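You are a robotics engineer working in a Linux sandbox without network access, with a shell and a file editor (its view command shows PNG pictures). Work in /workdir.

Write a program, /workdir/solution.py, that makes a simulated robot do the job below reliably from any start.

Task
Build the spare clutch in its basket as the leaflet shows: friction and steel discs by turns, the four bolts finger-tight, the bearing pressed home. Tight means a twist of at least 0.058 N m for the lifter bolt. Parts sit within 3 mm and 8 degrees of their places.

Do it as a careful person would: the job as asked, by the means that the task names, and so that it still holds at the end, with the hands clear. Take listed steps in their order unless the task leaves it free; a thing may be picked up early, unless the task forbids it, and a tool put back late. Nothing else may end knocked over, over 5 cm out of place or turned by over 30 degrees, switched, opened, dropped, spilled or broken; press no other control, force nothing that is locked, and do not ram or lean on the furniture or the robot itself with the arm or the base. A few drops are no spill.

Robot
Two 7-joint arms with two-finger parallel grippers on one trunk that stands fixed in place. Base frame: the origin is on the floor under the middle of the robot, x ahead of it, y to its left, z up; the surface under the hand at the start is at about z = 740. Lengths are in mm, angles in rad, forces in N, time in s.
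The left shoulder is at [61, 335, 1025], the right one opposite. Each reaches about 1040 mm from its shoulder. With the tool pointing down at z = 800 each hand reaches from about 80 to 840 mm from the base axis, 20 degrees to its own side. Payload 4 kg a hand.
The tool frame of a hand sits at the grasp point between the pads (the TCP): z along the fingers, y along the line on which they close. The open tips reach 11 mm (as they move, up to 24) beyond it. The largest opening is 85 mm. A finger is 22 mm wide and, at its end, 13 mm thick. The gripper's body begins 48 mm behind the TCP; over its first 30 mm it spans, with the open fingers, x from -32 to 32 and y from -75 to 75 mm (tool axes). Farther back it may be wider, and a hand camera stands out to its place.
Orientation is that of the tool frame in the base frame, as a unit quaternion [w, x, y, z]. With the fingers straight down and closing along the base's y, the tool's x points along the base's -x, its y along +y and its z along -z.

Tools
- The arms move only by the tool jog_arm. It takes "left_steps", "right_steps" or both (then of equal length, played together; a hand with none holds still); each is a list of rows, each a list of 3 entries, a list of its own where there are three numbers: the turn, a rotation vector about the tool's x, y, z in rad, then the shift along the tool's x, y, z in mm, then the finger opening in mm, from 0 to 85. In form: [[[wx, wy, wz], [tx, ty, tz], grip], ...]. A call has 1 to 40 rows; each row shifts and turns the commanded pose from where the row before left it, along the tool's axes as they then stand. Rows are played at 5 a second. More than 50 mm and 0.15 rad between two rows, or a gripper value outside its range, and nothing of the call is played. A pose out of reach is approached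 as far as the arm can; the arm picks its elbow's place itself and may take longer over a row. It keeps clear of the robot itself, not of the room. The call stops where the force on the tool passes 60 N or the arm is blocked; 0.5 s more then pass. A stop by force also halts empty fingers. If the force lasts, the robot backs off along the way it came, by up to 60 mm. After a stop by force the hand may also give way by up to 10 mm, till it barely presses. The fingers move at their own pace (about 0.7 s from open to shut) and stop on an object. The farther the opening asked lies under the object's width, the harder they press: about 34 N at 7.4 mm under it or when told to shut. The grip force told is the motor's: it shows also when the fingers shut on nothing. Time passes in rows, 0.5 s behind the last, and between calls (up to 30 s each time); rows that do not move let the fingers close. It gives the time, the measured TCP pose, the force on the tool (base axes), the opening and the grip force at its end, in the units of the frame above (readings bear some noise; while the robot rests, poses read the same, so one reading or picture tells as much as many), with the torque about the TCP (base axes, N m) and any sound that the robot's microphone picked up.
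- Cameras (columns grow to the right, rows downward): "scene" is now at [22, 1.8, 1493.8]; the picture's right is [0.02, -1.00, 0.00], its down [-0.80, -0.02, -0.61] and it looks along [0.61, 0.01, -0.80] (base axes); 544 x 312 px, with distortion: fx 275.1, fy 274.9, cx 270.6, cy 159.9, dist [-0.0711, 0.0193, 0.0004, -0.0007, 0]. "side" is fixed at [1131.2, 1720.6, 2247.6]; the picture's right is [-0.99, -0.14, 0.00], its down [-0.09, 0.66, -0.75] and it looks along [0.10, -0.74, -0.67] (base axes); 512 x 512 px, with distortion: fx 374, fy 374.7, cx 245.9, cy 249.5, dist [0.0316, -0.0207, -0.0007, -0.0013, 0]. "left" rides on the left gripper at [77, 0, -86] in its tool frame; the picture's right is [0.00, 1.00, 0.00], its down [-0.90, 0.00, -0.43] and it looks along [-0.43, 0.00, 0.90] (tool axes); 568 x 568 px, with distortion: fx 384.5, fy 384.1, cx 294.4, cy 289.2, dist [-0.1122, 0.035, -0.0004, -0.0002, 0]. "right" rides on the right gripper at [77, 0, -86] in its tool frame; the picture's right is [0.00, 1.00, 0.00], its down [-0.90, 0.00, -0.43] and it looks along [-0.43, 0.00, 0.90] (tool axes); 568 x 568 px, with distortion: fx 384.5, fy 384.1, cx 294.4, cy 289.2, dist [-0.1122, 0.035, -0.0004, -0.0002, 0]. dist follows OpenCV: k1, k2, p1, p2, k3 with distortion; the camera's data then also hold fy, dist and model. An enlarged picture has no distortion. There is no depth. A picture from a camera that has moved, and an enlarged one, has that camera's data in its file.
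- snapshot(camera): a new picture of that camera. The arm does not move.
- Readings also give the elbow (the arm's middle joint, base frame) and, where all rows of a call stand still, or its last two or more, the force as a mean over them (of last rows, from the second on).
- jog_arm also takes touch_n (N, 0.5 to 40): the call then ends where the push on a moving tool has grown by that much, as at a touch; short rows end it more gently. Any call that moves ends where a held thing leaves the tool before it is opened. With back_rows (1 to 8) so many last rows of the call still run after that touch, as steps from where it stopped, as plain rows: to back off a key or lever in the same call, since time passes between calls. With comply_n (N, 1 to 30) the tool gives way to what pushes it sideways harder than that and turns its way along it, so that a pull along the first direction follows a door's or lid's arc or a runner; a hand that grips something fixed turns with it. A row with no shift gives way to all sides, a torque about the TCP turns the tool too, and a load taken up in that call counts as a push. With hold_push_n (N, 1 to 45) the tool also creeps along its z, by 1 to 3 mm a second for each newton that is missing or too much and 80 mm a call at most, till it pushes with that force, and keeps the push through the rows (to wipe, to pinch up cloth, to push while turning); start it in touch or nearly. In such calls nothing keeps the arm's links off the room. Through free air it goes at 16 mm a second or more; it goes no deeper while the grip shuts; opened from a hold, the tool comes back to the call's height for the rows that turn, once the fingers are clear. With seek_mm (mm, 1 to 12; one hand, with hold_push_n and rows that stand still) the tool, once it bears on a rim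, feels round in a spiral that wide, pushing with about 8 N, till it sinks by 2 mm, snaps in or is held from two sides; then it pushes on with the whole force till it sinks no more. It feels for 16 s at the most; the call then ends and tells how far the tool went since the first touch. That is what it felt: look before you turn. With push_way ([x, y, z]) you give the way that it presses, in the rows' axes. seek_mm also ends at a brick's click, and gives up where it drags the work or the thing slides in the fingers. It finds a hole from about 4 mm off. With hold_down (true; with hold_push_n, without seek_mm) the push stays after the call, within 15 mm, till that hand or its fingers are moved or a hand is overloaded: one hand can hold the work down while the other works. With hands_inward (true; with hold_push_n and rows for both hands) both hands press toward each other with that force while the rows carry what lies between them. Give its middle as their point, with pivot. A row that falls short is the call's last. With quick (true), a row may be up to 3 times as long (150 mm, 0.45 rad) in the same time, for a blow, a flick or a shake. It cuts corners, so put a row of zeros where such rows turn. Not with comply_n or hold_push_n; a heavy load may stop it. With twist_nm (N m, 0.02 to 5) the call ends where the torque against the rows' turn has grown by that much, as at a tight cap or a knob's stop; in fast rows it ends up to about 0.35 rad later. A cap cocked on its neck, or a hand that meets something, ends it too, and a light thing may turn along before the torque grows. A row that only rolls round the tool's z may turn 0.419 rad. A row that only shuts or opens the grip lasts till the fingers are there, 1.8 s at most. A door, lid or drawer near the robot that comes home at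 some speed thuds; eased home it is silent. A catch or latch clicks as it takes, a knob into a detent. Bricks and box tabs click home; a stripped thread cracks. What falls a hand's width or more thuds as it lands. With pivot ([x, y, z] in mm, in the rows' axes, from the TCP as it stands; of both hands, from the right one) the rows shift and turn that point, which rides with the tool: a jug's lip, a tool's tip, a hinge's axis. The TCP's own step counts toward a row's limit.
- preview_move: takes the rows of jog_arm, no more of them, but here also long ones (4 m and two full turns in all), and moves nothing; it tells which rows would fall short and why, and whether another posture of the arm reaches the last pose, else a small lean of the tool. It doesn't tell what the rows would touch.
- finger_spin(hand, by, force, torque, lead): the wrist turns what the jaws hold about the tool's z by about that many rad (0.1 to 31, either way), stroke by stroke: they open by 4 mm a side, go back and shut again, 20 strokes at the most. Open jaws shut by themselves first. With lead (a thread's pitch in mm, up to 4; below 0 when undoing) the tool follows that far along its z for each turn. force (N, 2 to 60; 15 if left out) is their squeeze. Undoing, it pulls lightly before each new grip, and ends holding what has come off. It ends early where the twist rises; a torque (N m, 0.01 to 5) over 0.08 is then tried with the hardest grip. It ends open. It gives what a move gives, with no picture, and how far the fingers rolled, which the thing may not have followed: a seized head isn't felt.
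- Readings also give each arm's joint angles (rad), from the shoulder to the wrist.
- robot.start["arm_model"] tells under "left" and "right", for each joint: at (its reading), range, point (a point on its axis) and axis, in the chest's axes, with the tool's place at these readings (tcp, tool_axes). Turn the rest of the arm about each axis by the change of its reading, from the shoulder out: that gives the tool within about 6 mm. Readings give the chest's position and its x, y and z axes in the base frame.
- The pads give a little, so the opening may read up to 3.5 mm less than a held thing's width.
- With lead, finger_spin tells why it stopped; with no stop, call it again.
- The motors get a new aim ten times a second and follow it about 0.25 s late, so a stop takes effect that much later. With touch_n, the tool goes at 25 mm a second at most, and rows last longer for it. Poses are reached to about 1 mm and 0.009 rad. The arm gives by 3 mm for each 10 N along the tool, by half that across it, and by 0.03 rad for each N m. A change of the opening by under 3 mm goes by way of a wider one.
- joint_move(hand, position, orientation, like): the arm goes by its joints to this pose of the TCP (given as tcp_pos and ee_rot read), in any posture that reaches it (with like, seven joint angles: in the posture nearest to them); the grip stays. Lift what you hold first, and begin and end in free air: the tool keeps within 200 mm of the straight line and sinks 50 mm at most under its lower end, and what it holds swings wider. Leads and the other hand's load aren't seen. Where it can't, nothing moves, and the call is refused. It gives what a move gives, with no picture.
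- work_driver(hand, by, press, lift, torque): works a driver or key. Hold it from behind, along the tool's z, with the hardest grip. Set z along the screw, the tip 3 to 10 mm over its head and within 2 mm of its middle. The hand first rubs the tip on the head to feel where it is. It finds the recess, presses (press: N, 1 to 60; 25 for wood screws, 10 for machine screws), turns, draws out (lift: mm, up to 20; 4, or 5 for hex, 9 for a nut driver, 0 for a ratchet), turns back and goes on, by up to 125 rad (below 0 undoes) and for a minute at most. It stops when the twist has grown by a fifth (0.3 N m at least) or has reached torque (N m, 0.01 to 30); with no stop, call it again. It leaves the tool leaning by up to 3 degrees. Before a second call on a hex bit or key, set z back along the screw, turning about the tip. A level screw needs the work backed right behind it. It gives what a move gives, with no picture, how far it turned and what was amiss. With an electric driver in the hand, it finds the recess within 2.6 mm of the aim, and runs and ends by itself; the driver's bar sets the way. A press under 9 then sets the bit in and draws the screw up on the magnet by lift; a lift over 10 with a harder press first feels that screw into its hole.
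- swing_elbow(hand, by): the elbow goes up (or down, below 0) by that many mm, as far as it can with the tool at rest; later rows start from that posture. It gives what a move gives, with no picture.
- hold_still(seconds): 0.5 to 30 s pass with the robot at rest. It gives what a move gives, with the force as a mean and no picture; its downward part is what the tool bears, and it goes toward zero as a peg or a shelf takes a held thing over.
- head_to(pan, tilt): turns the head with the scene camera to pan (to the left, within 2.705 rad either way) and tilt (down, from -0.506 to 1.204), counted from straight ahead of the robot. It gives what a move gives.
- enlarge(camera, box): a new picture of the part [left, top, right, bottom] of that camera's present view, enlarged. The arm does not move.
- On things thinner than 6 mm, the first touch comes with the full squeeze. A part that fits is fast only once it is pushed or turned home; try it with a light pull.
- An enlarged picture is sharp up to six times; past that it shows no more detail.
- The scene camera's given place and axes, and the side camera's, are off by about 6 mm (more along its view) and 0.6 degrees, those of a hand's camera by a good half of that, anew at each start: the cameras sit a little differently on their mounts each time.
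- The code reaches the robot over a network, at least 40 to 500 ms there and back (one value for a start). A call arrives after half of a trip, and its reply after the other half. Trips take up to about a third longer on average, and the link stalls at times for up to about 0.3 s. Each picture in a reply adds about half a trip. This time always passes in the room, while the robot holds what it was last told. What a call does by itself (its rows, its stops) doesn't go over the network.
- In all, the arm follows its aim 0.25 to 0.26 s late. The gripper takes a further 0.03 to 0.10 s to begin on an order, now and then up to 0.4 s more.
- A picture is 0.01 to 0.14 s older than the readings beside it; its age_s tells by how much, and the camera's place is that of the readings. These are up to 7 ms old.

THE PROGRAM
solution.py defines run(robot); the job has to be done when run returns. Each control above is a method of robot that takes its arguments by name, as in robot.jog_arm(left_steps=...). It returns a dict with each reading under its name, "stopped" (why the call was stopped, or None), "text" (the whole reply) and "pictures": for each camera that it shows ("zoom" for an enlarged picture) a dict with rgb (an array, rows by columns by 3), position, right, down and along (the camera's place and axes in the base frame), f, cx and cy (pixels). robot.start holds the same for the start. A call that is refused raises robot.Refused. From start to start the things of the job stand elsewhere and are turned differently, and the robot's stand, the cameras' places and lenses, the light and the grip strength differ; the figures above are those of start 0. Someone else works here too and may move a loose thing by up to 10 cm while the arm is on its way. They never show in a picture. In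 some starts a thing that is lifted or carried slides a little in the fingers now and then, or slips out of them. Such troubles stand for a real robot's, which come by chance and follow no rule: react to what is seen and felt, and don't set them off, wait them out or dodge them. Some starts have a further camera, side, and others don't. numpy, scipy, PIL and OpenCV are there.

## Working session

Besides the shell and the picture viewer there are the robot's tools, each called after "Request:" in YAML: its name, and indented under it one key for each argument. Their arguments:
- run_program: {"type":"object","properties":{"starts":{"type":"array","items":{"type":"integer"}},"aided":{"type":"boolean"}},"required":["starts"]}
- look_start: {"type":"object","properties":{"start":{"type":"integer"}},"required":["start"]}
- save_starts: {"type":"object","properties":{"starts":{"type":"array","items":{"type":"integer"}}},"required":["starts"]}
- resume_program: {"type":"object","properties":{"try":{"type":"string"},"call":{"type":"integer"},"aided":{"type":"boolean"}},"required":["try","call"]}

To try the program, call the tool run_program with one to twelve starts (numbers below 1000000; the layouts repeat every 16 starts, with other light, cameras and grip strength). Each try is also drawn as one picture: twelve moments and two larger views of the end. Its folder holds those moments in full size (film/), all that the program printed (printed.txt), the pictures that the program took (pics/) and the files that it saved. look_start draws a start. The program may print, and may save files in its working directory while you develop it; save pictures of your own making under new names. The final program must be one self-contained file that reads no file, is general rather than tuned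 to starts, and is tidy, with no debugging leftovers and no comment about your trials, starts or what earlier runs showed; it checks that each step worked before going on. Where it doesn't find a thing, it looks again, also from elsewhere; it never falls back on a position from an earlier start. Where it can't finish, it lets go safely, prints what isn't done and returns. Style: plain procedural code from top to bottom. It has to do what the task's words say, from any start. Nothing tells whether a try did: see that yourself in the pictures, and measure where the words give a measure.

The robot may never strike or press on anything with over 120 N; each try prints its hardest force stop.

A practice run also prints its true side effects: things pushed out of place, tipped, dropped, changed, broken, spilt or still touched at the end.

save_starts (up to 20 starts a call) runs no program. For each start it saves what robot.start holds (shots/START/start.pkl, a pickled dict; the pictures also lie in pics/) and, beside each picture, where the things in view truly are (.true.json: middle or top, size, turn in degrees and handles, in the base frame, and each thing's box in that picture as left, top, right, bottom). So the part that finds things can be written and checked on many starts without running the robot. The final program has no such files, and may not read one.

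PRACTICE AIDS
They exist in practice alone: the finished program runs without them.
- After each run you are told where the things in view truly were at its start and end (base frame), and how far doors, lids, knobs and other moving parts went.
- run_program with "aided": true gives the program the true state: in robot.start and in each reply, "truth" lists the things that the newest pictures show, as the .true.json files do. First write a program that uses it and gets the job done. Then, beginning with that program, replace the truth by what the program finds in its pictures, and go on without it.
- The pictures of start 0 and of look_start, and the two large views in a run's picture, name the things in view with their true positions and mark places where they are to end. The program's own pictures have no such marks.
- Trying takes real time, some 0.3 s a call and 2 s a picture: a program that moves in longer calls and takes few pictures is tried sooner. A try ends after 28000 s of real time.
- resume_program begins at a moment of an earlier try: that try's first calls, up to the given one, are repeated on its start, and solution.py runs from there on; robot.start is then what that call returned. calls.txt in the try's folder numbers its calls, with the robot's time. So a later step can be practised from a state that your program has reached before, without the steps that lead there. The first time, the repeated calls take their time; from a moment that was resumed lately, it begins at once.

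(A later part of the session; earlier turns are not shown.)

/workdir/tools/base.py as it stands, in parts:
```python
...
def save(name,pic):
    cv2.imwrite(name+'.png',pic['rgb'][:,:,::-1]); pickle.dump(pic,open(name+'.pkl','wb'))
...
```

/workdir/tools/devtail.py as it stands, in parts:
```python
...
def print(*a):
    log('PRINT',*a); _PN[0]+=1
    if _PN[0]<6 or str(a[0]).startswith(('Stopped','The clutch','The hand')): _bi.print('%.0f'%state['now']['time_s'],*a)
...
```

Request:
run_program:
  starts: [200,201,202,203,204,205,206,207,208,209,210,211]

```text
start 200: the program ran to its end; ended at 2631 s after 980 calls; force stops 0; side effects: none; picture: runs/030_start200/film.png
truly, at the start (base frame, mm): four-post plate middle [586.0, -110.0, 760.0], turned -101.0 degrees; friction disc middle [772.0, 394.0, 753.0], turned -68.0 degrees; plain steel disc middle [619.0, 436.0, 749.0], turned -91.0 degrees; friction disc middle [785.0, 245.0, 753.0], turned -62.0 degrees; plain steel disc middle [617.0, 253.0, 753.0], turned -92.0 degrees; friction disc middle [785.0, 100.0, 753.0], turned -56.0 degrees; clutch centre middle [720.0, -85.0, 752.0], turned -85.0 degrees; lifter plate middle [922.0, -230.0, 744.0], turned -77.0 degrees; clutch spring middle [748.0, -345.0, 756.0], turned -151.0 degrees; clutch spring middle [644.0, -420.0, 756.0], turned -59.0 degrees; clutch spring middle [531.0, 49.0, 756.0], turned 141.0 degrees; clutch spring middle [697.0, -222.0, 756.0], turned -148.0 degrees; lifter bolt middle [607.0, -225.0, 751.0], turned 0.0 degrees; lifter bolt middle [751.0, -216.0, 751.0], turned 155.0 degrees; lifter bolt middle [539.0, -275.0, 751.0], turned 17.0 degrees; lifter bolt middle [627.0, -376.0, 751.0], turned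 67.0 degrees
truly, at the end (base frame, mm): four-post plate middle [635.0, 70.0, 798.0], turned -87.0 degrees; friction disc middle [635.0, 70.0, 793.0], turned -90.0 degrees; plain steel disc middle [635.0, 69.0, 791.0], turned -179.0 degrees; friction disc middle [635.0, 70.0, 784.0], turned -46.0 degrees; plain steel disc middle [635.0, 69.0, 787.0], turned -93.0 degrees; friction disc middle [635.0, 70.0, 789.0], turned -45.0 degrees; clutch centre middle [635.0, 70.0, 796.0], turned -88.0 degrees; lifter plate middle [634.0, 70.0, 819.0], turned 3.0 degrees; clutch spring middle [655.0, 52.0, 804.0], turned -23.0 degrees; clutch spring middle [653.0, 90.0, 804.0], turned 114.0 degrees; clutch spring middle [615.0, 88.0, 804.0], turned -73.0 degrees; lifter bolt middle [653.0, 91.0, 822.0], turned 131.0 degrees; lifter bolt middle [615.0, 88.0, 822.0], turned -104.0 degrees; lifter bolt middle [617.0, 50.0, 822.0], turned 61.0 degrees; lifter bolt middle [655.0, 52.0, 822.0], turned 177.0 degrees; orange ball bearing middle [634.0, 70.0, 822.0], turned -75.0 degrees
Trying again: the left hand was stopped as it rose (stopped in row 6 (left hand): the held thing left the tool; the commanded pose is now the measured one).
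The clutch is built.

start 201: the program ran to its end; ended at 2678 s after 984 calls; force stops 0; side effects: none; picture: runs/030_start201/film.png
truly, at the start (base frame, mm): four-post plate middle [414.0, -99.0, 760.0], turned 179.0 degrees; friction disc middle [608.0, 404.0, 753.0], turned -69.0 degrees; plain steel disc middle [415.0, 390.0, 753.0], turned -90.0 degrees; friction disc middle [585.0, 245.0, 753.0], turned -62.0 degrees; plain steel disc middle [423.0, 237.0, 753.0], turned -85.0 degrees; friction disc middle [585.0, 100.0, 753.0], turned -56.0 degrees; clutch centre middle [585.0, -106.0, 752.0], turned 75.0 degrees; lifter plate middle [578.0, -426.0, 744.0], turned -136.0 degrees; clutch spring middle [468.0, -210.0, 756.0], turned -163.0 degrees; clutch spring middle [411.0, -274.0, 756.0], turned 12.0 degrees; clutch spring middle [378.0, -403.0, 756.0], turned -75.0 degrees; clutch spring middle [693.0, -266.0, 756.0], turned -116.0 degrees; lifter bolt middle [353.0, -227.0, 751.0], turned -50.0 degrees; lifter bolt middle [341.0, -275.0, 751.0], turned -48.0 degrees; lifter bolt middle [535.0, -331.0, 751.0], turned -26.0 degrees; lifter bolt middle [427.0, -240.0, 751.0], turned -20.0 degrees
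truly, at the end (base frame, mm): four-post plate middle [435.0, 70.0, 798.0], turned 176.0 degrees; friction disc middle [435.0, 70.0, 793.0], turned -136.0 degrees; plain steel disc middle [436.0, 71.0, 791.0], turned -90.0 degrees; friction disc middle [435.0, 70.0, 789.0], turned -46.0 degrees; plain steel disc middle [435.0, 70.0, 786.0], turned -86.0 degrees; friction disc middle [435.0, 70.0, 784.0], turned -46.0 degrees; clutch centre middle [435.0, 70.0, 796.0], turned 88.0 degrees; lifter plate middle [434.0, 70.0, 819.0], turned -93.0 degrees; clutch spring middle [454.0, 88.0, 804.0], turned -178.0 degrees; clutch spring middle [416.0, 90.0, 804.0], turned 6.0 degrees; clutch spring middle [415.0, 52.0, 804.0], turned -139.0 degrees; lifter bolt middle [455.0, 88.0, 822.0], turned 78.0 degrees; lifter bolt middle [414.0, 52.0, 822.0], turned 124.0 degrees; lifter bolt middle [452.0, 50.0, 822.0], turned 75.0 degrees; lifter bolt middle [417.0, 90.0, 822.0], turned 43.0 degrees; orange ball bearing middle [434.0, 70.0, 822.0], turned 4.0 degrees
The clutch is built.

start 202: the program ran to its end; ended at 2070 s after 798 calls; force stops 0; side effects: none; picture: runs/030_start202/film.png
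truly, at the start (base frame, mm): four-post plate middle [353.0, -110.0, 760.0], turned -87.0 degrees; friction disc middle [497.0, 422.0, 751.0], turned -63.0 degrees; plain steel disc middle [285.0, 403.0, 753.0], turned -86.0 degrees; friction disc middle [485.0, 245.0, 753.0], turned -62.0 degrees; plain steel disc middle [313.0, 219.0, 753.0], turned -89.0 degrees; friction disc middle [485.0, 100.0, 753.0], turned -56.0 degrees; clutch centre middle [488.0, -103.0, 752.0], turned -1.0 degrees; lifter plate middle [636.0, -212.0, 744.0], turned 146.0 degrees; clutch spring middle [250.0, -227.0, 756.0], turned -98.0 degrees; clutch spring middle [570.0, -251.0, 756.0], turned 9.0 degrees; clutch spring middle [287.0, -370.0, 756.0], turned 127.0 degrees; clutch spring middle [235.0, 94.0, 756.0], turned 152.0 degrees; lifter bolt middle [351.0, -292.0, 751.0], turned 124.0 degrees; lifter bolt middle [359.0, -241.0, 751.0], turned -139.0 degrees; lifter bolt middle [315.0, -221.0, 751.0], turned 48.0 degrees; orange ball bearing middle [418.0, -238.0, 744.0], turned -67.0 degrees
truly, at the end (base frame, mm): four-post plate middle [335.0, 70.0, 798.0], turned -90.0 degrees; friction disc middle [335.0, 70.0, 793.0], turned -136.0 degrees; plain steel disc middle [335.0, 69.0, 791.0], turned -118.0 degrees; friction disc middle [335.0, 70.0, 789.0], turned -136.0 degrees; plain steel disc middle [335.0, 69.0, 787.0], turned -90.0 degrees; friction disc middle [335.0, 70.0, 784.0], turned -46.0 degrees; clutch centre middle [335.0, 70.0, 797.0], turned 0.0 degrees; lifter plate middle [335.0, 70.0, 820.0], turned -180.0 degrees; clutch spring middle [316.0, 89.0, 804.0], turned 39.0 degrees; clutch spring middle [354.0, 51.0, 805.0], turned 36.0 degrees; clutch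 spring middle [316.0, 51.0, 804.0], turned 174.0 degrees; clutch spring middle [355.0, 89.0, 805.0], turned 131.0 degrees; lifter bolt middle [354.0, 51.0, 823.0], turned 146.0 degrees; lifter bolt middle [354.0, 89.0, 823.0], turned -88.0 degrees; lifter bolt middle [316.0, 51.0, 823.0], turned 126.0 degrees; lifter bolt middle [316.0, 89.0, 823.0], turned -38.0 degrees
The clutch is built.

start 203: the program ran to its end; ended at 2467 s after 1032 calls; force stops 0; side effects: none; picture: runs/030_start203/film.png
truly, at the start (base frame, mm): four-post plate middle [477.0, -106.0, 760.0], turned -77.0 degrees; friction disc middle [661.0, 388.0, 753.0], turned -69.0 degrees; plain steel disc middle [459.0, 388.0, 753.0], turned -86.0 degrees; friction disc middle [635.0, 245.0, 753.0], turned -62.0 degrees; plain steel disc middle [471.0, 234.0, 753.0], turned -88.0 degrees; friction disc middle [635.0, 100.0, 753.0], turned -56.0 degrees; clutch centre middle [625.0, -83.0, 752.0], turned -102.0 degrees; lifter plate middle [633.0, -216.0, 744.0], turned -85.0 degrees; clutch spring middle [573.0, -189.0, 756.0], turned -40.0 degrees; clutch spring middle [570.0, -425.0, 756.0], turned -27.0 degrees; clutch spring middle [552.0, -269.0, 756.0], turned 79.0 degrees; clutch spring middle [633.0, -300.0, 756.0], turned 132.0 degrees; lifter bolt middle [507.0, -201.0, 751.0], turned -72.0 degrees; lifter bolt middle [415.0, -400.0, 751.0], turned -42.0 degrees; lifter bolt middle [617.0, -430.0, 751.0], turned -49.0 degrees; lifter bolt middle [427.0, -202.0, 751.0], turned 142.0 degrees
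truly, at the end (base frame, mm): four-post plate middle [485.0, 70.0, 798.0], turned -94.0 degrees; friction disc middle [485.0, 70.0, 793.0], turned -136.0 degrees; plain steel disc middle [486.0, 70.0, 791.0], turned -104.0 degrees; friction disc middle [485.0, 70.0, 789.0], turned -46.0 degrees; plain steel disc middle [485.0, 70.0, 786.0], turned -85.0 degrees; friction disc middle [485.0, 70.0, 784.0], turned -46.0 degrees; clutch centre middle [485.0, 70.0, 796.0], turned -93.0 degrees; lifter plate middle [485.0, 70.0, 819.0], turned -94.0 degrees; clutch spring middle [505.0, 88.0, 804.0], turned -63.0 degrees; clutch spring middle [465.0, 52.0, 804.0], turned 120.0 degrees; clutch spring middle [467.0, 90.0, 804.0], turned 149.0 degrees; lifter bolt middle [505.0, 87.0, 822.0], turned 25.0 degrees; lifter bolt middle [464.0, 52.0, 822.0], turned 23.0 degrees; lifter bolt middle [503.0, 49.0, 822.0], turned -69.0 degrees; lifter bolt middle [467.0, 90.0, 822.0], turned 154.0 degrees; orange ball bearing middle [485.0, 70.0, 822.0], turned 133.0 degrees
The clutch is built.

start 204: the program ran to its end; ended at 2259 s after 773 calls; force stops 0; side effects: none; picture: runs/030_start204/film.png
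truly, at the start (base frame, mm): four-post plate middle [496.0, -165.0, 760.0], turned -99.0 degrees; friction disc middle [673.0, 335.0, 751.0], turned -68.0 degrees; plain steel disc middle [524.0, 273.0, 753.0], turned -89.0 degrees; friction disc middle [685.0, 145.0, 753.0], turned -62.0 degrees; plain steel disc middle [516.0, 136.0, 753.0], turned -90.0 degrees; friction disc middle [685.0, 0.0, 753.0], turned -56.0 degrees; clutch centre middle [662.0, -193.0, 752.0], turned -89.0 degrees; lifter plate middle [709.0, -436.0, 744.0], turned -144.0 degrees; clutch spring middle [520.0, -305.0, 756.0], turned 18.0 degrees; clutch spring middle [488.0, -459.0, 756.0], turned -171.0 degrees; clutch spring middle [758.0, -270.0, 756.0], turned -109.0 degrees; lifter bolt middle [579.0, -243.0, 751.0], turned 174.0 degrees; lifter bolt middle [470.0, -272.0, 751.0], turned -164.0 degrees; lifter bolt middle [599.0, -366.0, 751.0], turned -171.0 degrees; lifter bolt middle [595.0, -415.0, 757.0], turned -90.0 degrees; orange ball bearing middle [714.0, -334.0, 744.0], turned -122.0 degrees
truly, at the end (base frame, mm): four-post plate middle [535.0, -30.0, 798.0], turned -93.0 degrees; friction disc middle [535.0, -30.0, 793.0], turned -90.0 degrees; plain steel disc middle [534.0, -30.0, 791.0], turned -77.0 degrees; friction disc middle [535.0, -30.0, 789.0], turned -46.0 degrees; plain steel disc middle [535.0, -30.0, 787.0], turned -91.0 degrees; friction disc middle [535.0, -30.0, 784.0], turned -46.0 degrees; clutch centre middle [535.0, -30.0, 797.0], turned -93.0 degrees; lifter plate middle [535.0, -30.0, 820.0], turned -94.0 degrees; clutch spring middle [555.0, -12.0, 805.0], turned 39.0 degrees; clutch spring middle [514.0, -48.0, 805.0], turned -81.0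 degrees; clutch spring middle [517.0, -9.0, 805.0], turned 0.0 degrees; clutch spring middle [553.0, -50.0, 804.0], turned -132.0 degrees; lifter bolt middle [517.0, -10.0, 823.0], turned -135.0 degrees; lifter bolt middle [555.0, -12.0, 823.0], turned 155.0 degrees; lifter bolt middle [515.0, -48.0, 823.0], turned -167.0 degrees; lifter bolt middle [553.0, -50.0, 823.0], turned -61.0 degrees
Trying again: the spring is not where it was.
The clutch is built.

start 205: the program ran to its end; ended at 2408 s after 987 calls; force stops 0; side effects: none; picture: runs/030_start205/film.png
truly, at the start (base frame, mm): four-post plate middle [473.0, -112.0, 760.0], turned 15.0 degrees; friction disc middle [700.0, 395.0, 753.0], turned -68.0 degrees; plain steel disc middle [514.0, 388.0, 753.0], turned -82.0 degrees; friction disc middle [685.0, 245.0, 753.0], turned -62.0 degrees; plain steel disc middle [522.0, 249.0, 753.0], turned -87.0 degrees; friction disc middle [685.0, 100.0, 753.0], turned -56.0 degrees; clutch centre middle [691.0, -73.0, 752.0], turned -103.0 degrees; lifter plate middle [687.0, -261.0, 744.0], turned 20.0 degrees; clutch spring middle [481.0, -254.0, 756.0], turned 151.0 degrees; clutch spring middle [575.0, -209.0, 756.0], turned 165.0 degrees; clutch spring middle [501.0, -213.0, 756.0], turned -66.0 degrees; clutch spring middle [582.0, -440.0, 756.0], turned 30.0 degrees; lifter bolt middle [519.0, -410.0, 751.0], turned -53.0 degrees; lifter bolt middle [457.0, -360.0, 751.0], turned 177.0 degrees; lifter bolt middle [616.0, -287.0, 751.0], turned 115.0 degrees; lifter bolt middle [685.0, -182.0, 751.0], turned 36.0 degrees
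truly, at the end (base frame, mm): four-post plate middle [535.0, 70.0, 798.0], turned 87.0 degrees; friction disc middle [535.0, 70.0, 793.0], turned -136.0 degrees; plain steel disc middle [535.0, 70.0, 791.0], turned -83.0 degrees; friction disc middle [535.0, 70.0, 789.0], turned -46.0 degrees; plain steel disc middle [535.0, 70.0, 786.0], turned -86.0 degrees; friction disc middle [535.0, 70.0, 784.0], turned -46.0 degrees; clutch centre middle [535.0, 70.0, 796.0], turned -92.0 degrees; lifter plate middle [535.0, 70.0, 819.0], turned 87.0 degrees; clutch spring middle [515.0, 52.0, 804.0], turned 133.0 degrees; clutch spring middle [517.0, 90.0, 804.0], turned 174.0 degrees; clutch spring middle [554.0, 88.0, 804.0], turned -67.0 degrees; clutch spring middle [553.0, 50.0, 804.0], turned 83.0 degrees; lifter bolt middle [553.0, 50.0, 822.0], turned -50.0 degrees; lifter bolt middle [515.0, 52.0, 822.0], turned -116.0 degrees; lifter bolt middle [517.0, 90.0, 822.0], turned -132.0 degrees; lifter bolt middle [555.0, 88.0, 822.0], turned 167.0 degrees
The clutch is built.

start 206: the program ran to its end; ended at 2461 s after 1010 calls; force stops 0; side effects: none; picture: runs/030_start206/film.png
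truly, at the start (base frame, mm): four-post plate middle [524.0, -152.0, 760.0], turned -72.0 degrees; friction disc middle [685.0, 340.0, 753.0], turned -68.0 degrees; plain steel disc middle [523.0, 375.0, 752.0], turned -90.0 degrees; friction disc middle [685.0, 195.0, 753.0], turned -62.0 degrees; plain steel disc middle [517.0, 245.0, 753.0], turned -84.0 degrees; friction disc middle [685.0, 50.0, 753.0], turned -56.0 degrees; clutch centre middle [683.0, -117.0, 752.0], turned -100.0 degrees; lifter plate middle [725.0, -254.0, 744.0], turned 78.0 degrees; clutch spring middle [616.0, -253.0, 756.0], turned 40.0 degrees; clutch spring middle [594.0, -472.0, 756.0], turned 109.0 degrees; clutch spring middle [818.0, -360.0, 756.0], turned 144.0 degrees; clutch spring middle [531.0, -411.0, 756.0], turned 73.0 degrees; lifter bolt middle [505.0, -337.0, 751.0], turned -126.0 degrees; lifter bolt middle [537.0, -304.0, 751.0], turned -160.0 degrees; lifter bolt middle [555.0, -365.0, 757.0], turned -90.0 degrees; lifter bolt middle [741.0, -393.0, 751.0], turned 65.0 degrees
truly, at the end (base frame, mm): four-post plate middle [535.0, 20.0, 798.0], turned -94.0 degrees; friction disc middle [535.0, 20.0, 793.0], turned -136.0 degrees; plain steel disc middle [535.0, 20.0, 791.0], turned -151.0 degrees; friction disc middle [535.0, 20.0, 789.0], turned -46.0 degrees; plain steel disc middle [536.0, 20.0, 786.0], turned -86.0 degrees; friction disc middle [535.0, 20.0, 784.0], turned -46.0 degrees; clutch centre middle [535.0, 20.0, 796.0], turned -93.0 degrees; lifter plate middle [534.0, 20.0, 819.0], turned 86.0 degrees; clutch spring middle [555.0, 38.0, 804.0], turned 5.0 degrees; clutch spring middle [514.0, 2.0, 804.0], turned -177.0 degrees; clutch spring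 middle [517.0, 41.0, 804.0], turned 148.0 degrees; lifter bolt middle [517.0, 41.0, 822.0], turned -18.0 degrees; lifter bolt middle [555.0, 38.0, 822.0], turned -16.0 degrees; lifter bolt middle [514.0, 3.0, 822.0], turned 58.0 degrees; lifter bolt middle [552.0, 0.0, 822.0], turned 126.0 degrees; orange ball bearing middle [534.0, 20.0, 822.0], turned 24.0 degrees
The clutch is built.

start 207: the program ran to its end; ended at 2356 s after 911 calls; force stops 0; side effects: none; picture: runs/030_start207/film.png
truly, at the start (base frame, mm): four-post plate middle [455.0, -130.0, 760.0], turned -104.0 degrees; friction disc middle [659.0, 417.0, 750.0], turned -75.0 degrees; plain steel disc middle [467.0, 436.0, 749.0], turned -96.0 degrees; friction disc middle [618.0, 245.0, 753.0], turned -62.0 degrees; plain steel disc middle [457.0, 235.0, 753.0], turned -92.0 degrees; friction disc middle [635.0, 100.0, 753.0], turned -56.0 degrees; clutch centre middle [643.0, -68.0, 752.0], turned -75.0 degrees; lifter plate middle [663.0, -309.0, 744.0], turned 101.0 degrees; clutch spring middle [448.0, -42.0, 756.0], turned 176.0 degrees; clutch spring middle [661.0, -382.0, 756.0], turned -150.0 degrees; clutch spring middle [697.0, -169.0, 756.0], turned -130.0 degrees; clutch spring middle [765.0, -206.0, 756.0], turned 119.0 degrees; lifter bolt middle [473.0, -223.0, 751.0], turned -43.0 degrees; lifter bolt middle [438.0, -392.0, 751.0], turned 79.0 degrees; lifter bolt middle [603.0, -233.0, 751.0], turned 48.0 degrees; lifter bolt middle [550.0, -335.0, 756.0], turned -162.0 degrees
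truly, at the end (base frame, mm): four-post plate middle [485.0, 70.0, 798.0], turned -90.0 degrees; friction disc middle [485.0, 70.0, 793.0], turned -136.0 degrees; plain steel disc middle [485.0, 70.0, 791.0], turned 168.0 degrees; friction disc middle [485.0, 70.0, 789.0], turned -46.0 degrees; plain steel disc middle [485.0, 70.0, 787.0], turned -82.0 degrees; friction disc middle [485.0, 70.0, 784.0], turned -46.0 degrees; clutch centre middle [485.0, 70.0, 797.0], turned -90.0 degrees; lifter plate middle [485.0, 70.0, 820.0], turned -179.0 degrees; clutch spring middle [505.0, 90.0, 805.0], turned 157.0 degrees; clutch spring middle [467.0, 51.0, 804.0], turned -54.0 degrees; clutch spring middle [466.0, 90.0, 804.0], turned 131.0 degrees; lifter bolt middle [504.0, 89.0, 823.0], turned -115.0 degrees; lifter bolt middle [466.0, 51.0, 823.0], turned -11.0 degrees; lifter bolt middle [466.0, 89.0, 823.0], turned -12.0 degrees; lifter bolt middle [504.0, 51.0, 823.0], turned -110.0 degrees; orange ball bearing middle [485.0, 70.0, 822.0], turned 127.0 degrees
Trying again: the left hand was stopped as it rose (stopped in row 8 (left hand): the held thing left the tool; the commanded pose is now the measured one).
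The clutch is built.

start 208: the program ran to its end; ended at 2115 s after 705 calls; force stops 0; side effects: none; picture: runs/030_start208/film.png
truly, at the start (base frame, mm): four-post plate middle [485.0, -167.0, 760.0], turned -17.0 degrees; friction disc middle [685.0, 340.0, 753.0], turned -68.0 degrees; plain steel disc middle [509.0, 388.0, 749.0], turned -80.0 degrees; friction disc middle [685.0, 195.0, 753.0], turned -62.0 degrees; plain steel disc middle [506.0, 178.0, 753.0], turned -91.0 degrees; friction disc middle [685.0, 50.0, 753.0], turned -56.0 degrees; clutch centre middle [643.0, -123.0, 752.0], turned 21.0 degrees; lifter plate middle [786.0, -278.0, 744.0], turned -130.0 degrees; clutch spring middle [492.0, -268.0, 756.0], turned -57.0 degrees; clutch spring middle [682.0, -256.0, 756.0], turned 116.0 degrees; clutch spring middle [434.0, -307.0, 756.0], turned 55.0 degrees; clutch spring middle [707.0, -407.0, 756.0], turned 109.0 degrees; lifter bolt middle [424.0, -397.0, 751.0], turned 94.0 degrees; lifter bolt middle [506.0, -428.0, 751.0], turned 153.0 degrees; lifter bolt middle [640.0, -391.0, 751.0], turned 147.0 degrees; lifter bolt middle [582.0, -275.0, 751.0], turned 125.0 degrees
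truly, at the end (base frame, mm): four-post plate middle [535.0, 20.0, 798.0], turned -3.0 degrees; friction disc middle [535.0, 20.0, 793.0], turned -91.0 degrees; plain steel disc middle [535.0, 20.0, 791.0], turned -171.0 degrees; friction disc middle [535.0, 20.0, 789.0], turned -46.0 degrees; plain steel disc middle [535.0, 20.0, 787.0], turned -76.0 degrees; friction disc middle [535.0, 20.0, 784.0], turned -46.0 degrees; clutch centre middle [535.0, 20.0, 797.0], turned -2.0 degrees; lifter plate middle [535.0, 20.0, 820.0], turned -93.0 degrees; clutch spring middle [554.0, 38.0, 804.0], turned 6.0 degrees; clutch spring middle [517.0, 40.0, 805.0], turned -106.0 degrees; clutch spring middle [515.0, 2.0, 804.0], turned 102.0 degrees; clutch spring middle [553.0, 0.0, 804.0], turned 111.0 degrees; lifter bolt middle [517.0, 40.0, 823.0], turned -146.0 degrees; lifter bolt middle [553.0, 0.0, 823.0], turned 47.0 degrees; lifter bolt middle [515.0, 2.0, 823.0], turned 56.0 degrees; lifter bolt middle [555.0, 38.0, 823.0], turned 66.0 degrees
Trying again: the right arm was stopped on its way (stopped (right hand): the held thing left the tool; the commanded pose is now the measured one).
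Trying again: the right arm was stopped on its way (stopped (right hand): the held thing left the tool; the commanded pose is now the measured one).
The clutch is built.

start 209: the program ran to its end; ended at 1560 s after 582 calls; force stops 0; side effects: none; picture: runs/030_start209/film.png
truly, at the start (base frame, mm): four-post plate middle [561.0, -162.0, 760.0], turned -104.0 degrees; friction disc middle [749.0, 392.0, 753.0], turned -68.0 degrees; plain steel disc middle [567.0, 373.0, 753.0], turned -91.0 degrees; friction disc middle [735.0, 245.0, 753.0], turned -62.0 degrees; plain steel disc middle [565.0, 250.0, 753.0], turned -90.0 degrees; friction disc middle [735.0, 100.0, 753.0], turned -56.0 degrees; clutch centre middle [713.0, -61.0, 752.0], turned 170.0 degrees; lifter plate middle [743.0, -257.0, 744.0], turned 119.0 degrees; clutch spring middle [873.0, -366.0, 756.0], turned 41.0 degrees; clutch spring middle [473.0, -41.0, 756.0], turned -124.0 degrees; clutch spring middle [699.0, -376.0, 756.0], turned -153.0 degrees; clutch spring middle [524.0, -364.0, 756.0], turned -82.0 degrees; lifter bolt middle [557.0, -458.0, 751.0], turned 62.0 degrees; lifter bolt middle [651.0, -379.0, 751.0], turned 42.0 degrees; lifter bolt middle [724.0, -165.0, 751.0], turned 8.0 degrees; lifter bolt middle [648.0, -158.0, 751.0], turned -150.0 degrees
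truly, at the end (base frame, mm): four-post plate middle [585.0, 70.0, 798.0], turned -89.0 degrees; friction disc middle [584.0, 70.0, 793.0], turned -135.0 degrees; plain steel disc middle [585.0, 69.0, 787.0], turned -88.0 degrees; friction disc middle [585.0, 70.0, 789.0], turned -45.0 degrees; plain steel disc middle [585.0, 71.0, 791.0], turned -90.0 degrees; friction disc middle [585.0, 70.0, 784.0], turned -45.0 degrees; clutch centre middle [585.0, 70.0, 796.0], turned 180.0 degrees; lifter plate middle [585.0, 69.0, 820.0], turned -179.0 degrees; clutch spring middle [604.0, 51.0, 804.0], turned 114.0 degrees; clutch spring middle [604.0, 89.0, 804.0], turned -87.0 degrees; clutch spring middle [565.0, 89.0, 804.0], turned -63.0 degrees; clutch spring middle [566.0, 51.0, 804.0], turned 3.0 degrees; lifter bolt middle [566.0, 50.0, 828.0], turned 165.0 degrees; lifter bolt middle [565.0, 88.0, 828.0], turned 15.0 degrees; lifter bolt middle [603.0, 89.0, 828.0], turned -134.0 degrees; orange ball bearing middle [932.0, -258.0, 744.0], turned 49.0 degrees
Trying again: the fingers hold 0 mm instead of 11 mm.
Trying again: the right arm was stopped on its way (stopped (right hand): the held thing left the tool; the commanded pose is now the measured one).
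Trying again: the right arm was stopped on its way (stopped (right hand): the held thing left the tool; the commanded pose is now the measured one).
Stopped: no bolt is to be seen. Not done: bolts set, bolts tight, bearing pressed home.

start 210: the program ran to its end; ended at 2601 s after 1032 calls; force stops 0; side effects: none; picture: runs/030_start210/film.png
truly, at the start (base frame, mm): four-post plate middle [432.0, -104.0, 760.0], turned -82.0 degrees; friction disc middle [585.0, 390.0, 753.0], turned -68.0 degrees; plain steel disc middle [417.0, 386.0, 753.0], turned -96.0 degrees; friction disc middle [585.0, 245.0, 753.0], turned -62.0 degrees; plain steel disc middle [416.0, 251.0, 753.0], turned -89.0 degrees; friction disc middle [585.0, 100.0, 753.0], turned -56.0 degrees; clutch centre middle [575.0, -96.0, 752.0], turned -108.0 degrees; lifter plate middle [506.0, -428.0, 744.0], turned 48.0 degrees; clutch spring middle [510.0, -193.0, 756.0], turned 86.0 degrees; clutch spring middle [379.0, -250.0, 756.0], turned 124.0 degrees; clutch spring middle [327.0, 1.0, 756.0], turned -59.0 degrees; clutch spring middle [634.0, -267.0, 756.0], turned 81.0 degrees; lifter bolt middle [319.0, -176.0, 751.0], turned 85.0 degrees; lifter bolt middle [376.0, -291.0, 751.0], turned -175.0 degrees; lifter bolt middle [460.0, -212.0, 751.0], turned 1.0 degrees; lifter bolt middle [547.0, -189.0, 751.0], turned -154.0 degrees
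truly, at the end (base frame, mm): four-post plate middle [435.0, 69.0, 798.0], turned -93.0 degrees; friction disc middle [435.0, 70.0, 793.0], turned -91.0 degrees; plain steel disc middle [435.0, 69.0, 791.0], turned -99.0 degrees; friction disc middle [435.0, 70.0, 789.0], turned -46.0 degrees; plain steel disc middle [435.0, 69.0, 786.0], turned -88.0 degrees; friction disc middle [435.0, 70.0, 784.0], turned -46.0 degrees; clutch centre middle [435.0, 70.0, 796.0], turned -91.0 degrees; lifter plate middle [435.0, 69.0, 819.0], turned 87.0 degrees; clutch spring middle [416.0, 89.0, 804.0], turned 115.0 degrees; clutch spring middle [415.0, 51.0, 804.0], turned 120.0 degrees; clutch spring middle [454.0, 88.0, 804.0], turned -129.0 degrees; clutch spring middle [453.0, 50.0, 804.0], turned 74.0 degrees; lifter bolt middle [417.0, 89.0, 822.0], turned 96.0 degrees; lifter bolt middle [415.0, 51.0, 822.0], turned 15.0 degrees; lifter bolt middle [455.0, 88.0, 822.0], turned 174.0 degrees; lifter bolt middle [453.0, 50.0, 822.0], turned -40.0 degrees
Trying again: the right arm was stopped on its way (stopped (right hand): the held thing left the tool; the commanded pose is now the measured one).
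The clutch is built.

start 211: the program ran to its end; ended at 1992 s after 763 calls; force stops 0; side effects: none; picture: runs/030_start211/film.png
truly, at the start (base frame, mm): four-post plate middle [445.0, -157.0, 760.0], turned -56.0 degrees; friction disc middle [635.0, 340.0, 753.0], turned -68.0 degrees; plain steel disc middle [491.0, 386.0, 747.0], turned -90.0 degrees; friction disc middle [635.0, 195.0, 753.0], turned -62.0 degrees; plain steel disc middle [474.0, 182.0, 753.0], turned -86.0 degrees; friction disc middle [635.0, 50.0, 753.0], turned -56.0 degrees; clutch centre middle [628.0, -113.0, 752.0], turned 86.0 degrees; lifter plate middle [742.0, -248.0, 744.0], turned -112.0 degrees; clutch spring middle [639.0, -370.0, 756.0], turned -141.0 degrees; clutch spring middle [765.0, -344.0, 756.0], turned 60.0 degrees; clutch spring middle [521.0, -308.0, 756.0], turned -38.0 degrees; clutch spring middle [509.0, -440.0, 756.0], turned 41.0 degrees; lifter bolt middle [460.0, -429.0, 751.0], turned -45.0 degrees; lifter bolt middle [387.0, -499.0, 751.0], turned -97.0 degrees; lifter bolt middle [560.0, -436.0, 751.0], turned 0.0 degrees; lifter bolt middle [636.0, -427.0, 751.0], turned -99.0 degrees
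truly, at the end (base frame, mm): four-post plate middle [485.0, 20.0, 798.0], turned -90.0 degrees; friction disc middle [485.0, 20.0, 793.0], turned -91.0 degrees; plain steel disc middle [485.0, 20.0, 791.0], turned -148.0 degrees; friction disc middle [485.0, 20.0, 789.0], turned -46.0 degrees; plain steel disc middle [485.0, 19.0, 787.0], turned -88.0 degrees; friction disc middle [485.0, 20.0, 784.0], turned -46.0 degrees; clutch centre middle [485.0, 20.0, 797.0], turned 90.0 degrees; lifter plate middle [485.0, 20.0, 820.0], turned -91.0 degrees; clutch spring middle [504.0, 1.0, 804.0], turned -89.0 degrees; clutch spring middle [466.0, 38.0, 805.0], turned 156.0 degrees; clutch spring middle [505.0, 39.0, 805.0], turned -72.0 degrees; clutch spring middle [467.0, 0.0, 805.0], turned 57.0 degrees; lifter bolt middle [504.0, 39.0, 823.0], turned -59.0 degrees; lifter bolt middle [504.0, 1.0, 823.0], turned -36.0 degrees; lifter bolt middle [466.0, 0.0, 823.0], turned 48.0 degrees; lifter bolt middle [466.0, 39.0, 823.0], turned -1.0 degrees
Trying again: the spring is not where it was.
The clutch is built.
```

```bash
cd /workdir; ls runs/030_start209 runs/030_start209/film; ls runs/030_start209/pics | tail -5; ls runs/030_start209/pics | wc -l; cat runs/030_start209/printed.txt | cut -c1-200; grep -n "left the tool" runs/030_start209/calls.txt | cut -c1-300; head -3 runs/030_start209/calls.txt | cut -c1-400; tail -40 runs/030_start202/calls.txt | cut -c1-260
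```

```text
runs/030_start209:
calls.txt
film
film.png
pics
printed.txt
solution.py

runs/030_start209/film:
00_0s.png
01_61s.png
02_99s.png
03_151s.png
04_243s.png
05_319s.png
06_493s.png
07_629s.png
08_880s.png
09_1216s.png
10_1354s.png
11_1560s.png
629_zoom.png
631_zoom.json
631_zoom.png
633_zoom.json
633_zoom.png
378
Trying again: the fingers hold 0 mm instead of 11 mm.
Trying again: the right arm was stopped on its way (stopped (right hand): the held thing left the tool; the commanded pose is now the measured one).
Trying again: the right arm was stopped on its way (stopped (right hand): the held thing left the tool; the commanded pose is now the measured one).
Stopped: no bolt is to be seen. Not done: bolts set, bolts tight, bearing pressed home.
1 6.5 s joint_move
2 9.3 s joint_move
3 9.4 s enlarge
759 2002.0 s hold_still
760 2003.2 s hold_still
761 2004.4 s hold_still
762 2005.4 s jog_arm
763 2007.0 s jog_arm
764 2007.1 s enlarge
765 2010.6 s joint_move
766 2010.7 s enlarge
767 2020.7 s joint_move
768 2020.8 s enlarge
769 2026.7 s joint_move
770 2027.9 s jog_arm
771 2028.0 s enlarge
772 2031.2 s joint_move
773 2034.0 s jog_arm
774 2035.5 s jog_arm
775 2037.5 s jog_arm
776 2039.4 s jog_arm
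777 2040.5 s joint_move
778 2043.1 s joint_move
779 2043.2 s enlarge
780 2044.4 s joint_move
781 2046.2 s jog_arm
782 2047.3 s jog_arm
783 2048.5 s jog_arm
784 2050.1 s joint_move
785 2050.2 s enlarge
786 2052.2 s joint_move
787 2053.4 s jog_arm
788 2053.6 s enlarge
789 2054.6 s joint_move
790 2057.0 s jog_arm
791 2058.4 s jog_arm
792 2061.1 s jog_arm
793 2062.3 s jog_arm
794 2063.3 s jog_arm
795 2064.5 s jog_arm
796 2066.1 s joint_move
797 2066.2 s enlarge
798 2069.8 s joint_move
```

View /workdir/runs/030_start209/film.png

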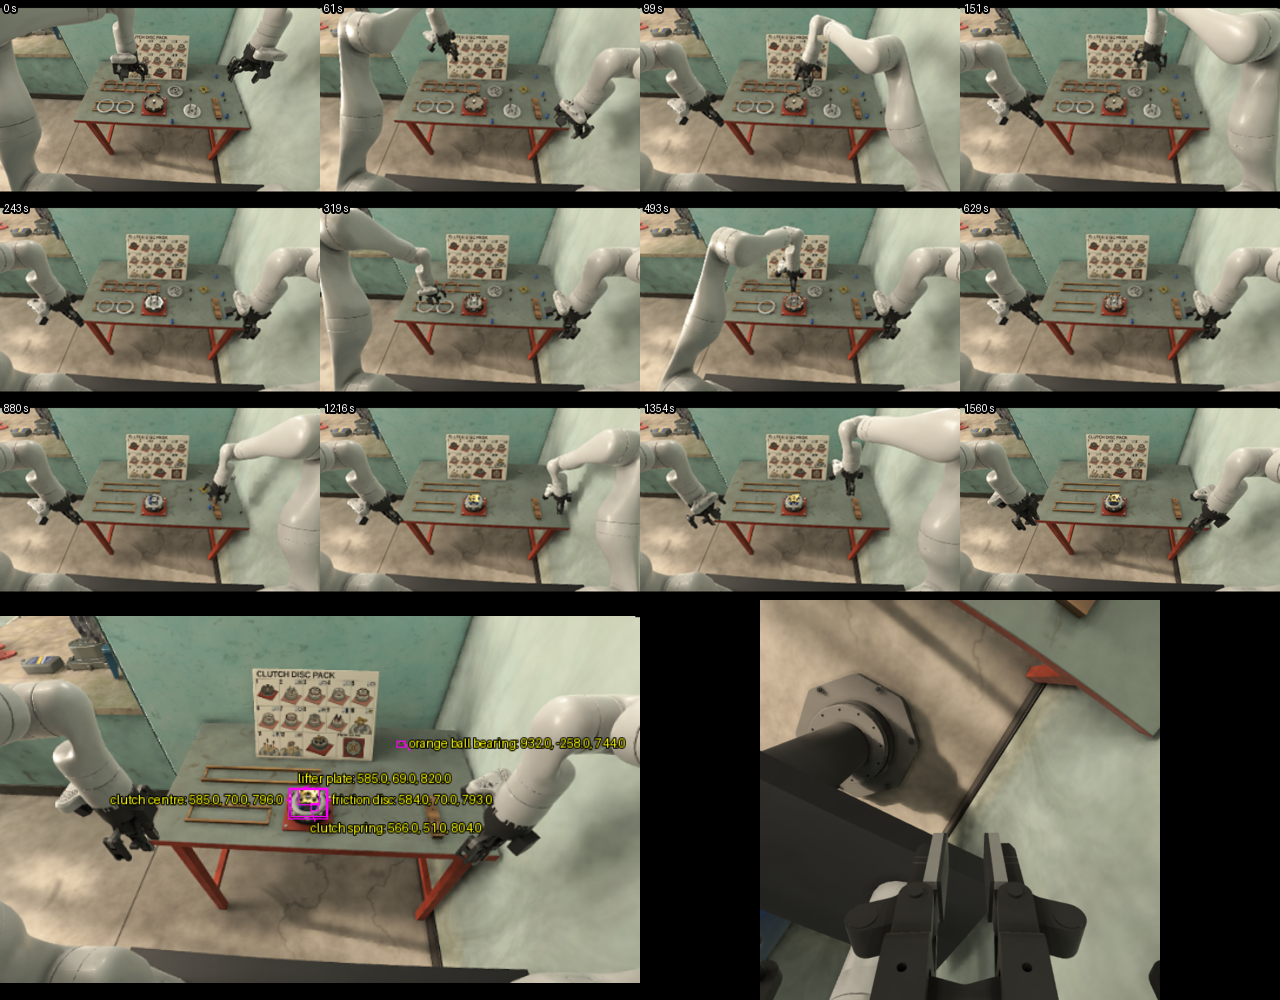

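```bash
cd /workdir; cmp solution.py runs/030_start200/solution.py && echo same; for s in 200 202 204 205 208 210 211; do echo "== $s"; ls runs/030_start$s | tr '\n' ' '; echo; ls runs/030_start$s/pics | grep -v json | tail -6 | tr '\n' ' '; echo; ls runs/030_start$s/film | tr '\n' ' '; echo; tail -5 runs/030_start$s/printed.txt; done
```

```text
same
== 200
calls.txt film film.png pics printed.txt solution.py 
951_zoom.png 954_zoom.png 968_zoom.png 971_zoom.png 986_zoom.png 989_zoom.png 
00_0s.png 01_76s.png 02_133s.png 03_234s.png 04_361s.png 05_584s.png 06_819s.png 07_1197s.png 08_1430s.png 09_1833s.png 10_2143s.png 11_2631s.png 
Trying again: the left hand was stopped as it rose (stopped in row 6 (left hand): the held thing left the tool; the commanded pose is now the measured one).
The clutch is built.
== 202
calls.txt film film.png pics printed.txt solution.py 
827_zoom.png 830_zoom.png 838_zoom.png 844_zoom.png 847_zoom.png 856_zoom.png 
00_0s.png 01_57s.png 02_128s.png 03_201s.png 04_288s.png 05_415s.png 06_661s.png 07_918s.png 08_1211s.png 09_1471s.png 10_1810s.png 11_2070s.png 
The clutch is built.
== 204
calls.txt film film.png pics printed.txt solution.py 
800_zoom.png 803_zoom.png 812_zoom.png 818_zoom.png 821_zoom.png 830_zoom.png 
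00_0s.png 01_65s.png 02_134s.png 03_243s.png 04_351s.png 05_495s.png 06_691s.png 07_962s.png 08_1327s.png 09_1715s.png 10_2004s.png 11_2259s.png 
Trying again: the spring is not where it was.
The clutch is built.
== 205
calls.txt film film.png pics printed.txt solution.py 
949_zoom.png 963_zoom.png 966_zoom.png 981_zoom.png 984_zoom.png 999_zoom.png 
00_0s.png 01_74s.png 02_120s.png 03_195s.png 04_330s.png 05_476s.png 06_751s.png 07_1017s.png 08_1362s.png 09_1728s.png 10_2017s.png 11_2408s.png 
The clutch is built.
== 208
calls.txt film film.png pics printed.txt solution.py 
736_zoom.png 739_zoom.png 746_zoom.png 752_zoom.png 755_zoom.png 764_zoom.png 
00_0s.png 01_61s.png 02_135s.png 03_195s.png 04_288s.png 05_454s.png 06_635s.png 07_1009s.png 08_1232s.png 09_1456s.png 10_1850s.png 11_2115s.png 
Trying again: the right arm was stopped on its way (stopped (right hand): the held thing left the tool; the commanded pose is now the measured one).
Trying again: the right arm was stopped on its way (stopped (right hand): the held thing left the tool; the commanded pose is now the measured one).
The clutch is built.
== 210
calls.txt film film.png pics printed.txt solution.py 
942_zoom.png 945_zoom.png 963_zoom.png 966_zoom.png 986_zoom.png 989_zoom.png 
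00_0s.png 01_66s.png 02_120s.png 03_231s.png 04_393s.png 05_556s.png 06_861s.png 07_1118s.png 08_1455s.png 09_1851s.png 10_2163s.png 11_2601s.png 
Trying again: the right arm was stopped on its way (stopped (right hand): the held thing left the tool; the commanded pose is now the measured one).
The clutch is built.
== 211
calls.txt film film.png pics printed.txt solution.py 
790_zoom.png 793_zoom.png 801_zoom.png 807_zoom.png 810_zoom.png 820_zoom.png 
00_0s.png 01_60s.png 02_115s.png 03_194s.png 04_284s.png 05_418s.png 06_600s.png 07_839s.png 08_1205s.png 09_1530s.png 10_1786s.png 11_1992s.png 
Trying again: the spring is not where it was.
The clutch is built.
```

```bash
cd /workdir; python3 - <<'E'
from PIL import Image, ImageDraw
import glob,re,os
ss=[200,201,202,203,204,205,206,207,208,210,211,209]
W=420
M=Image.new('RGB',(W*4,W*3))
for i,s in enumerate(ss):
    fs=[f for f in glob.glob(f'runs/030_start{s}/pics/*.png')]
    fs.sort(key=lambda f:int(os.path.basename(f).split('_')[0]))
    im=Image.open(fs[-1]).convert('RGB'); print(s,fs[-1],im.size)
    im.thumbnail((W,W))
    d=ImageDraw.Draw(im); d.rectangle((0,0,150,14),fill='black'); d.text((2,2),f'{s} {os.path.basename(fs[-1])}',fill='yellow')
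    M.paste(im,((i%4)*W,(i//4)*W))
M.save('out/end_montage_030.png')
E
grep -n "def .*bearing" solution.py; for s in 202 204; do tail -25 runs/030_start$s/calls.txt; done
```

```text
200 runs/030_start200/pics/1041_zoom.png (568, 568)
201 runs/030_start201/pics/1045_zoom.png (568, 568)
202 runs/030_start202/pics/856_zoom.png (568, 568)
203 runs/030_start203/pics/1093_zoom.png (568, 568)
204 runs/030_start204/pics/830_zoom.png (568, 568)
205 runs/030_start205/pics/1049_zoom.png (568, 568)
206 runs/030_start206/pics/1071_zoom.png (568, 568)
207 runs/030_start207/pics/971_zoom.png (568, 568)
208 runs/030_start208/pics/764_zoom.png (568, 568)
210 runs/030_start210/pics/1094_zoom.png (568, 568)
211 runs/030_start211/pics/820_zoom.png (568, 568)
209 runs/030_start209/pics/633_zoom.png (568, 568)
1720:def press_home(bearing, lifter):
774 2035.5 s jog_arm
775 2037.5 s jog_arm
776 2039.4 s jog_arm
777 2040.5 s joint_move
778 2043.1 s joint_move
779 2043.2 s enlarge
780 2044.4 s joint_move
781 2046.2 s jog_arm
782 2047.3 s jog_arm
783 2048.5 s jog_arm
784 2050.1 s joint_move
785 2050.2 s enlarge
786 2052.2 s joint_move
787 2053.4 s jog_arm
788 2053.6 s enlarge
789 2054.6 s joint_move
790 2057.0 s jog_arm
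791 2058.4 s jog_arm
792 2061.1 s jog_arm
793 2062.3 s jog_arm
794 2063.3 s jog_arm
795 2064.5 s jog_arm
796 2066.1 s joint_move
797 2066.2 s enlarge
798 2069.8 s joint_move
749 2217.1 s jog_arm
750 2218.2 s joint_move
751 2220.1 s jog_arm
752 2222.3 s jog_arm
753 2224.8 s joint_move
754 2225.2 s enlarge
755 2226.9 s joint_move
756 2229.0 s jog_arm
757 2230.4 s jog_arm
758 2231.9 s jog_arm
759 2233.9 s joint_move
760 2234.3 s enlarge
761 2236.8 s joint_move
762 2238.3 s jog_arm
763 2238.7 s enlarge
764 2240.1 s joint_move
765 2242.8 s jog_arm
766 2244.5 s jog_arm
767 2247.3 s jog_arm
768 2248.8 s jog_arm
769 2250.2 s jog_arm
770 2251.9 s jog_arm
771 2253.9 s joint_move
772 2254.4 s enlarge
773 2258.4 s joint_move
```

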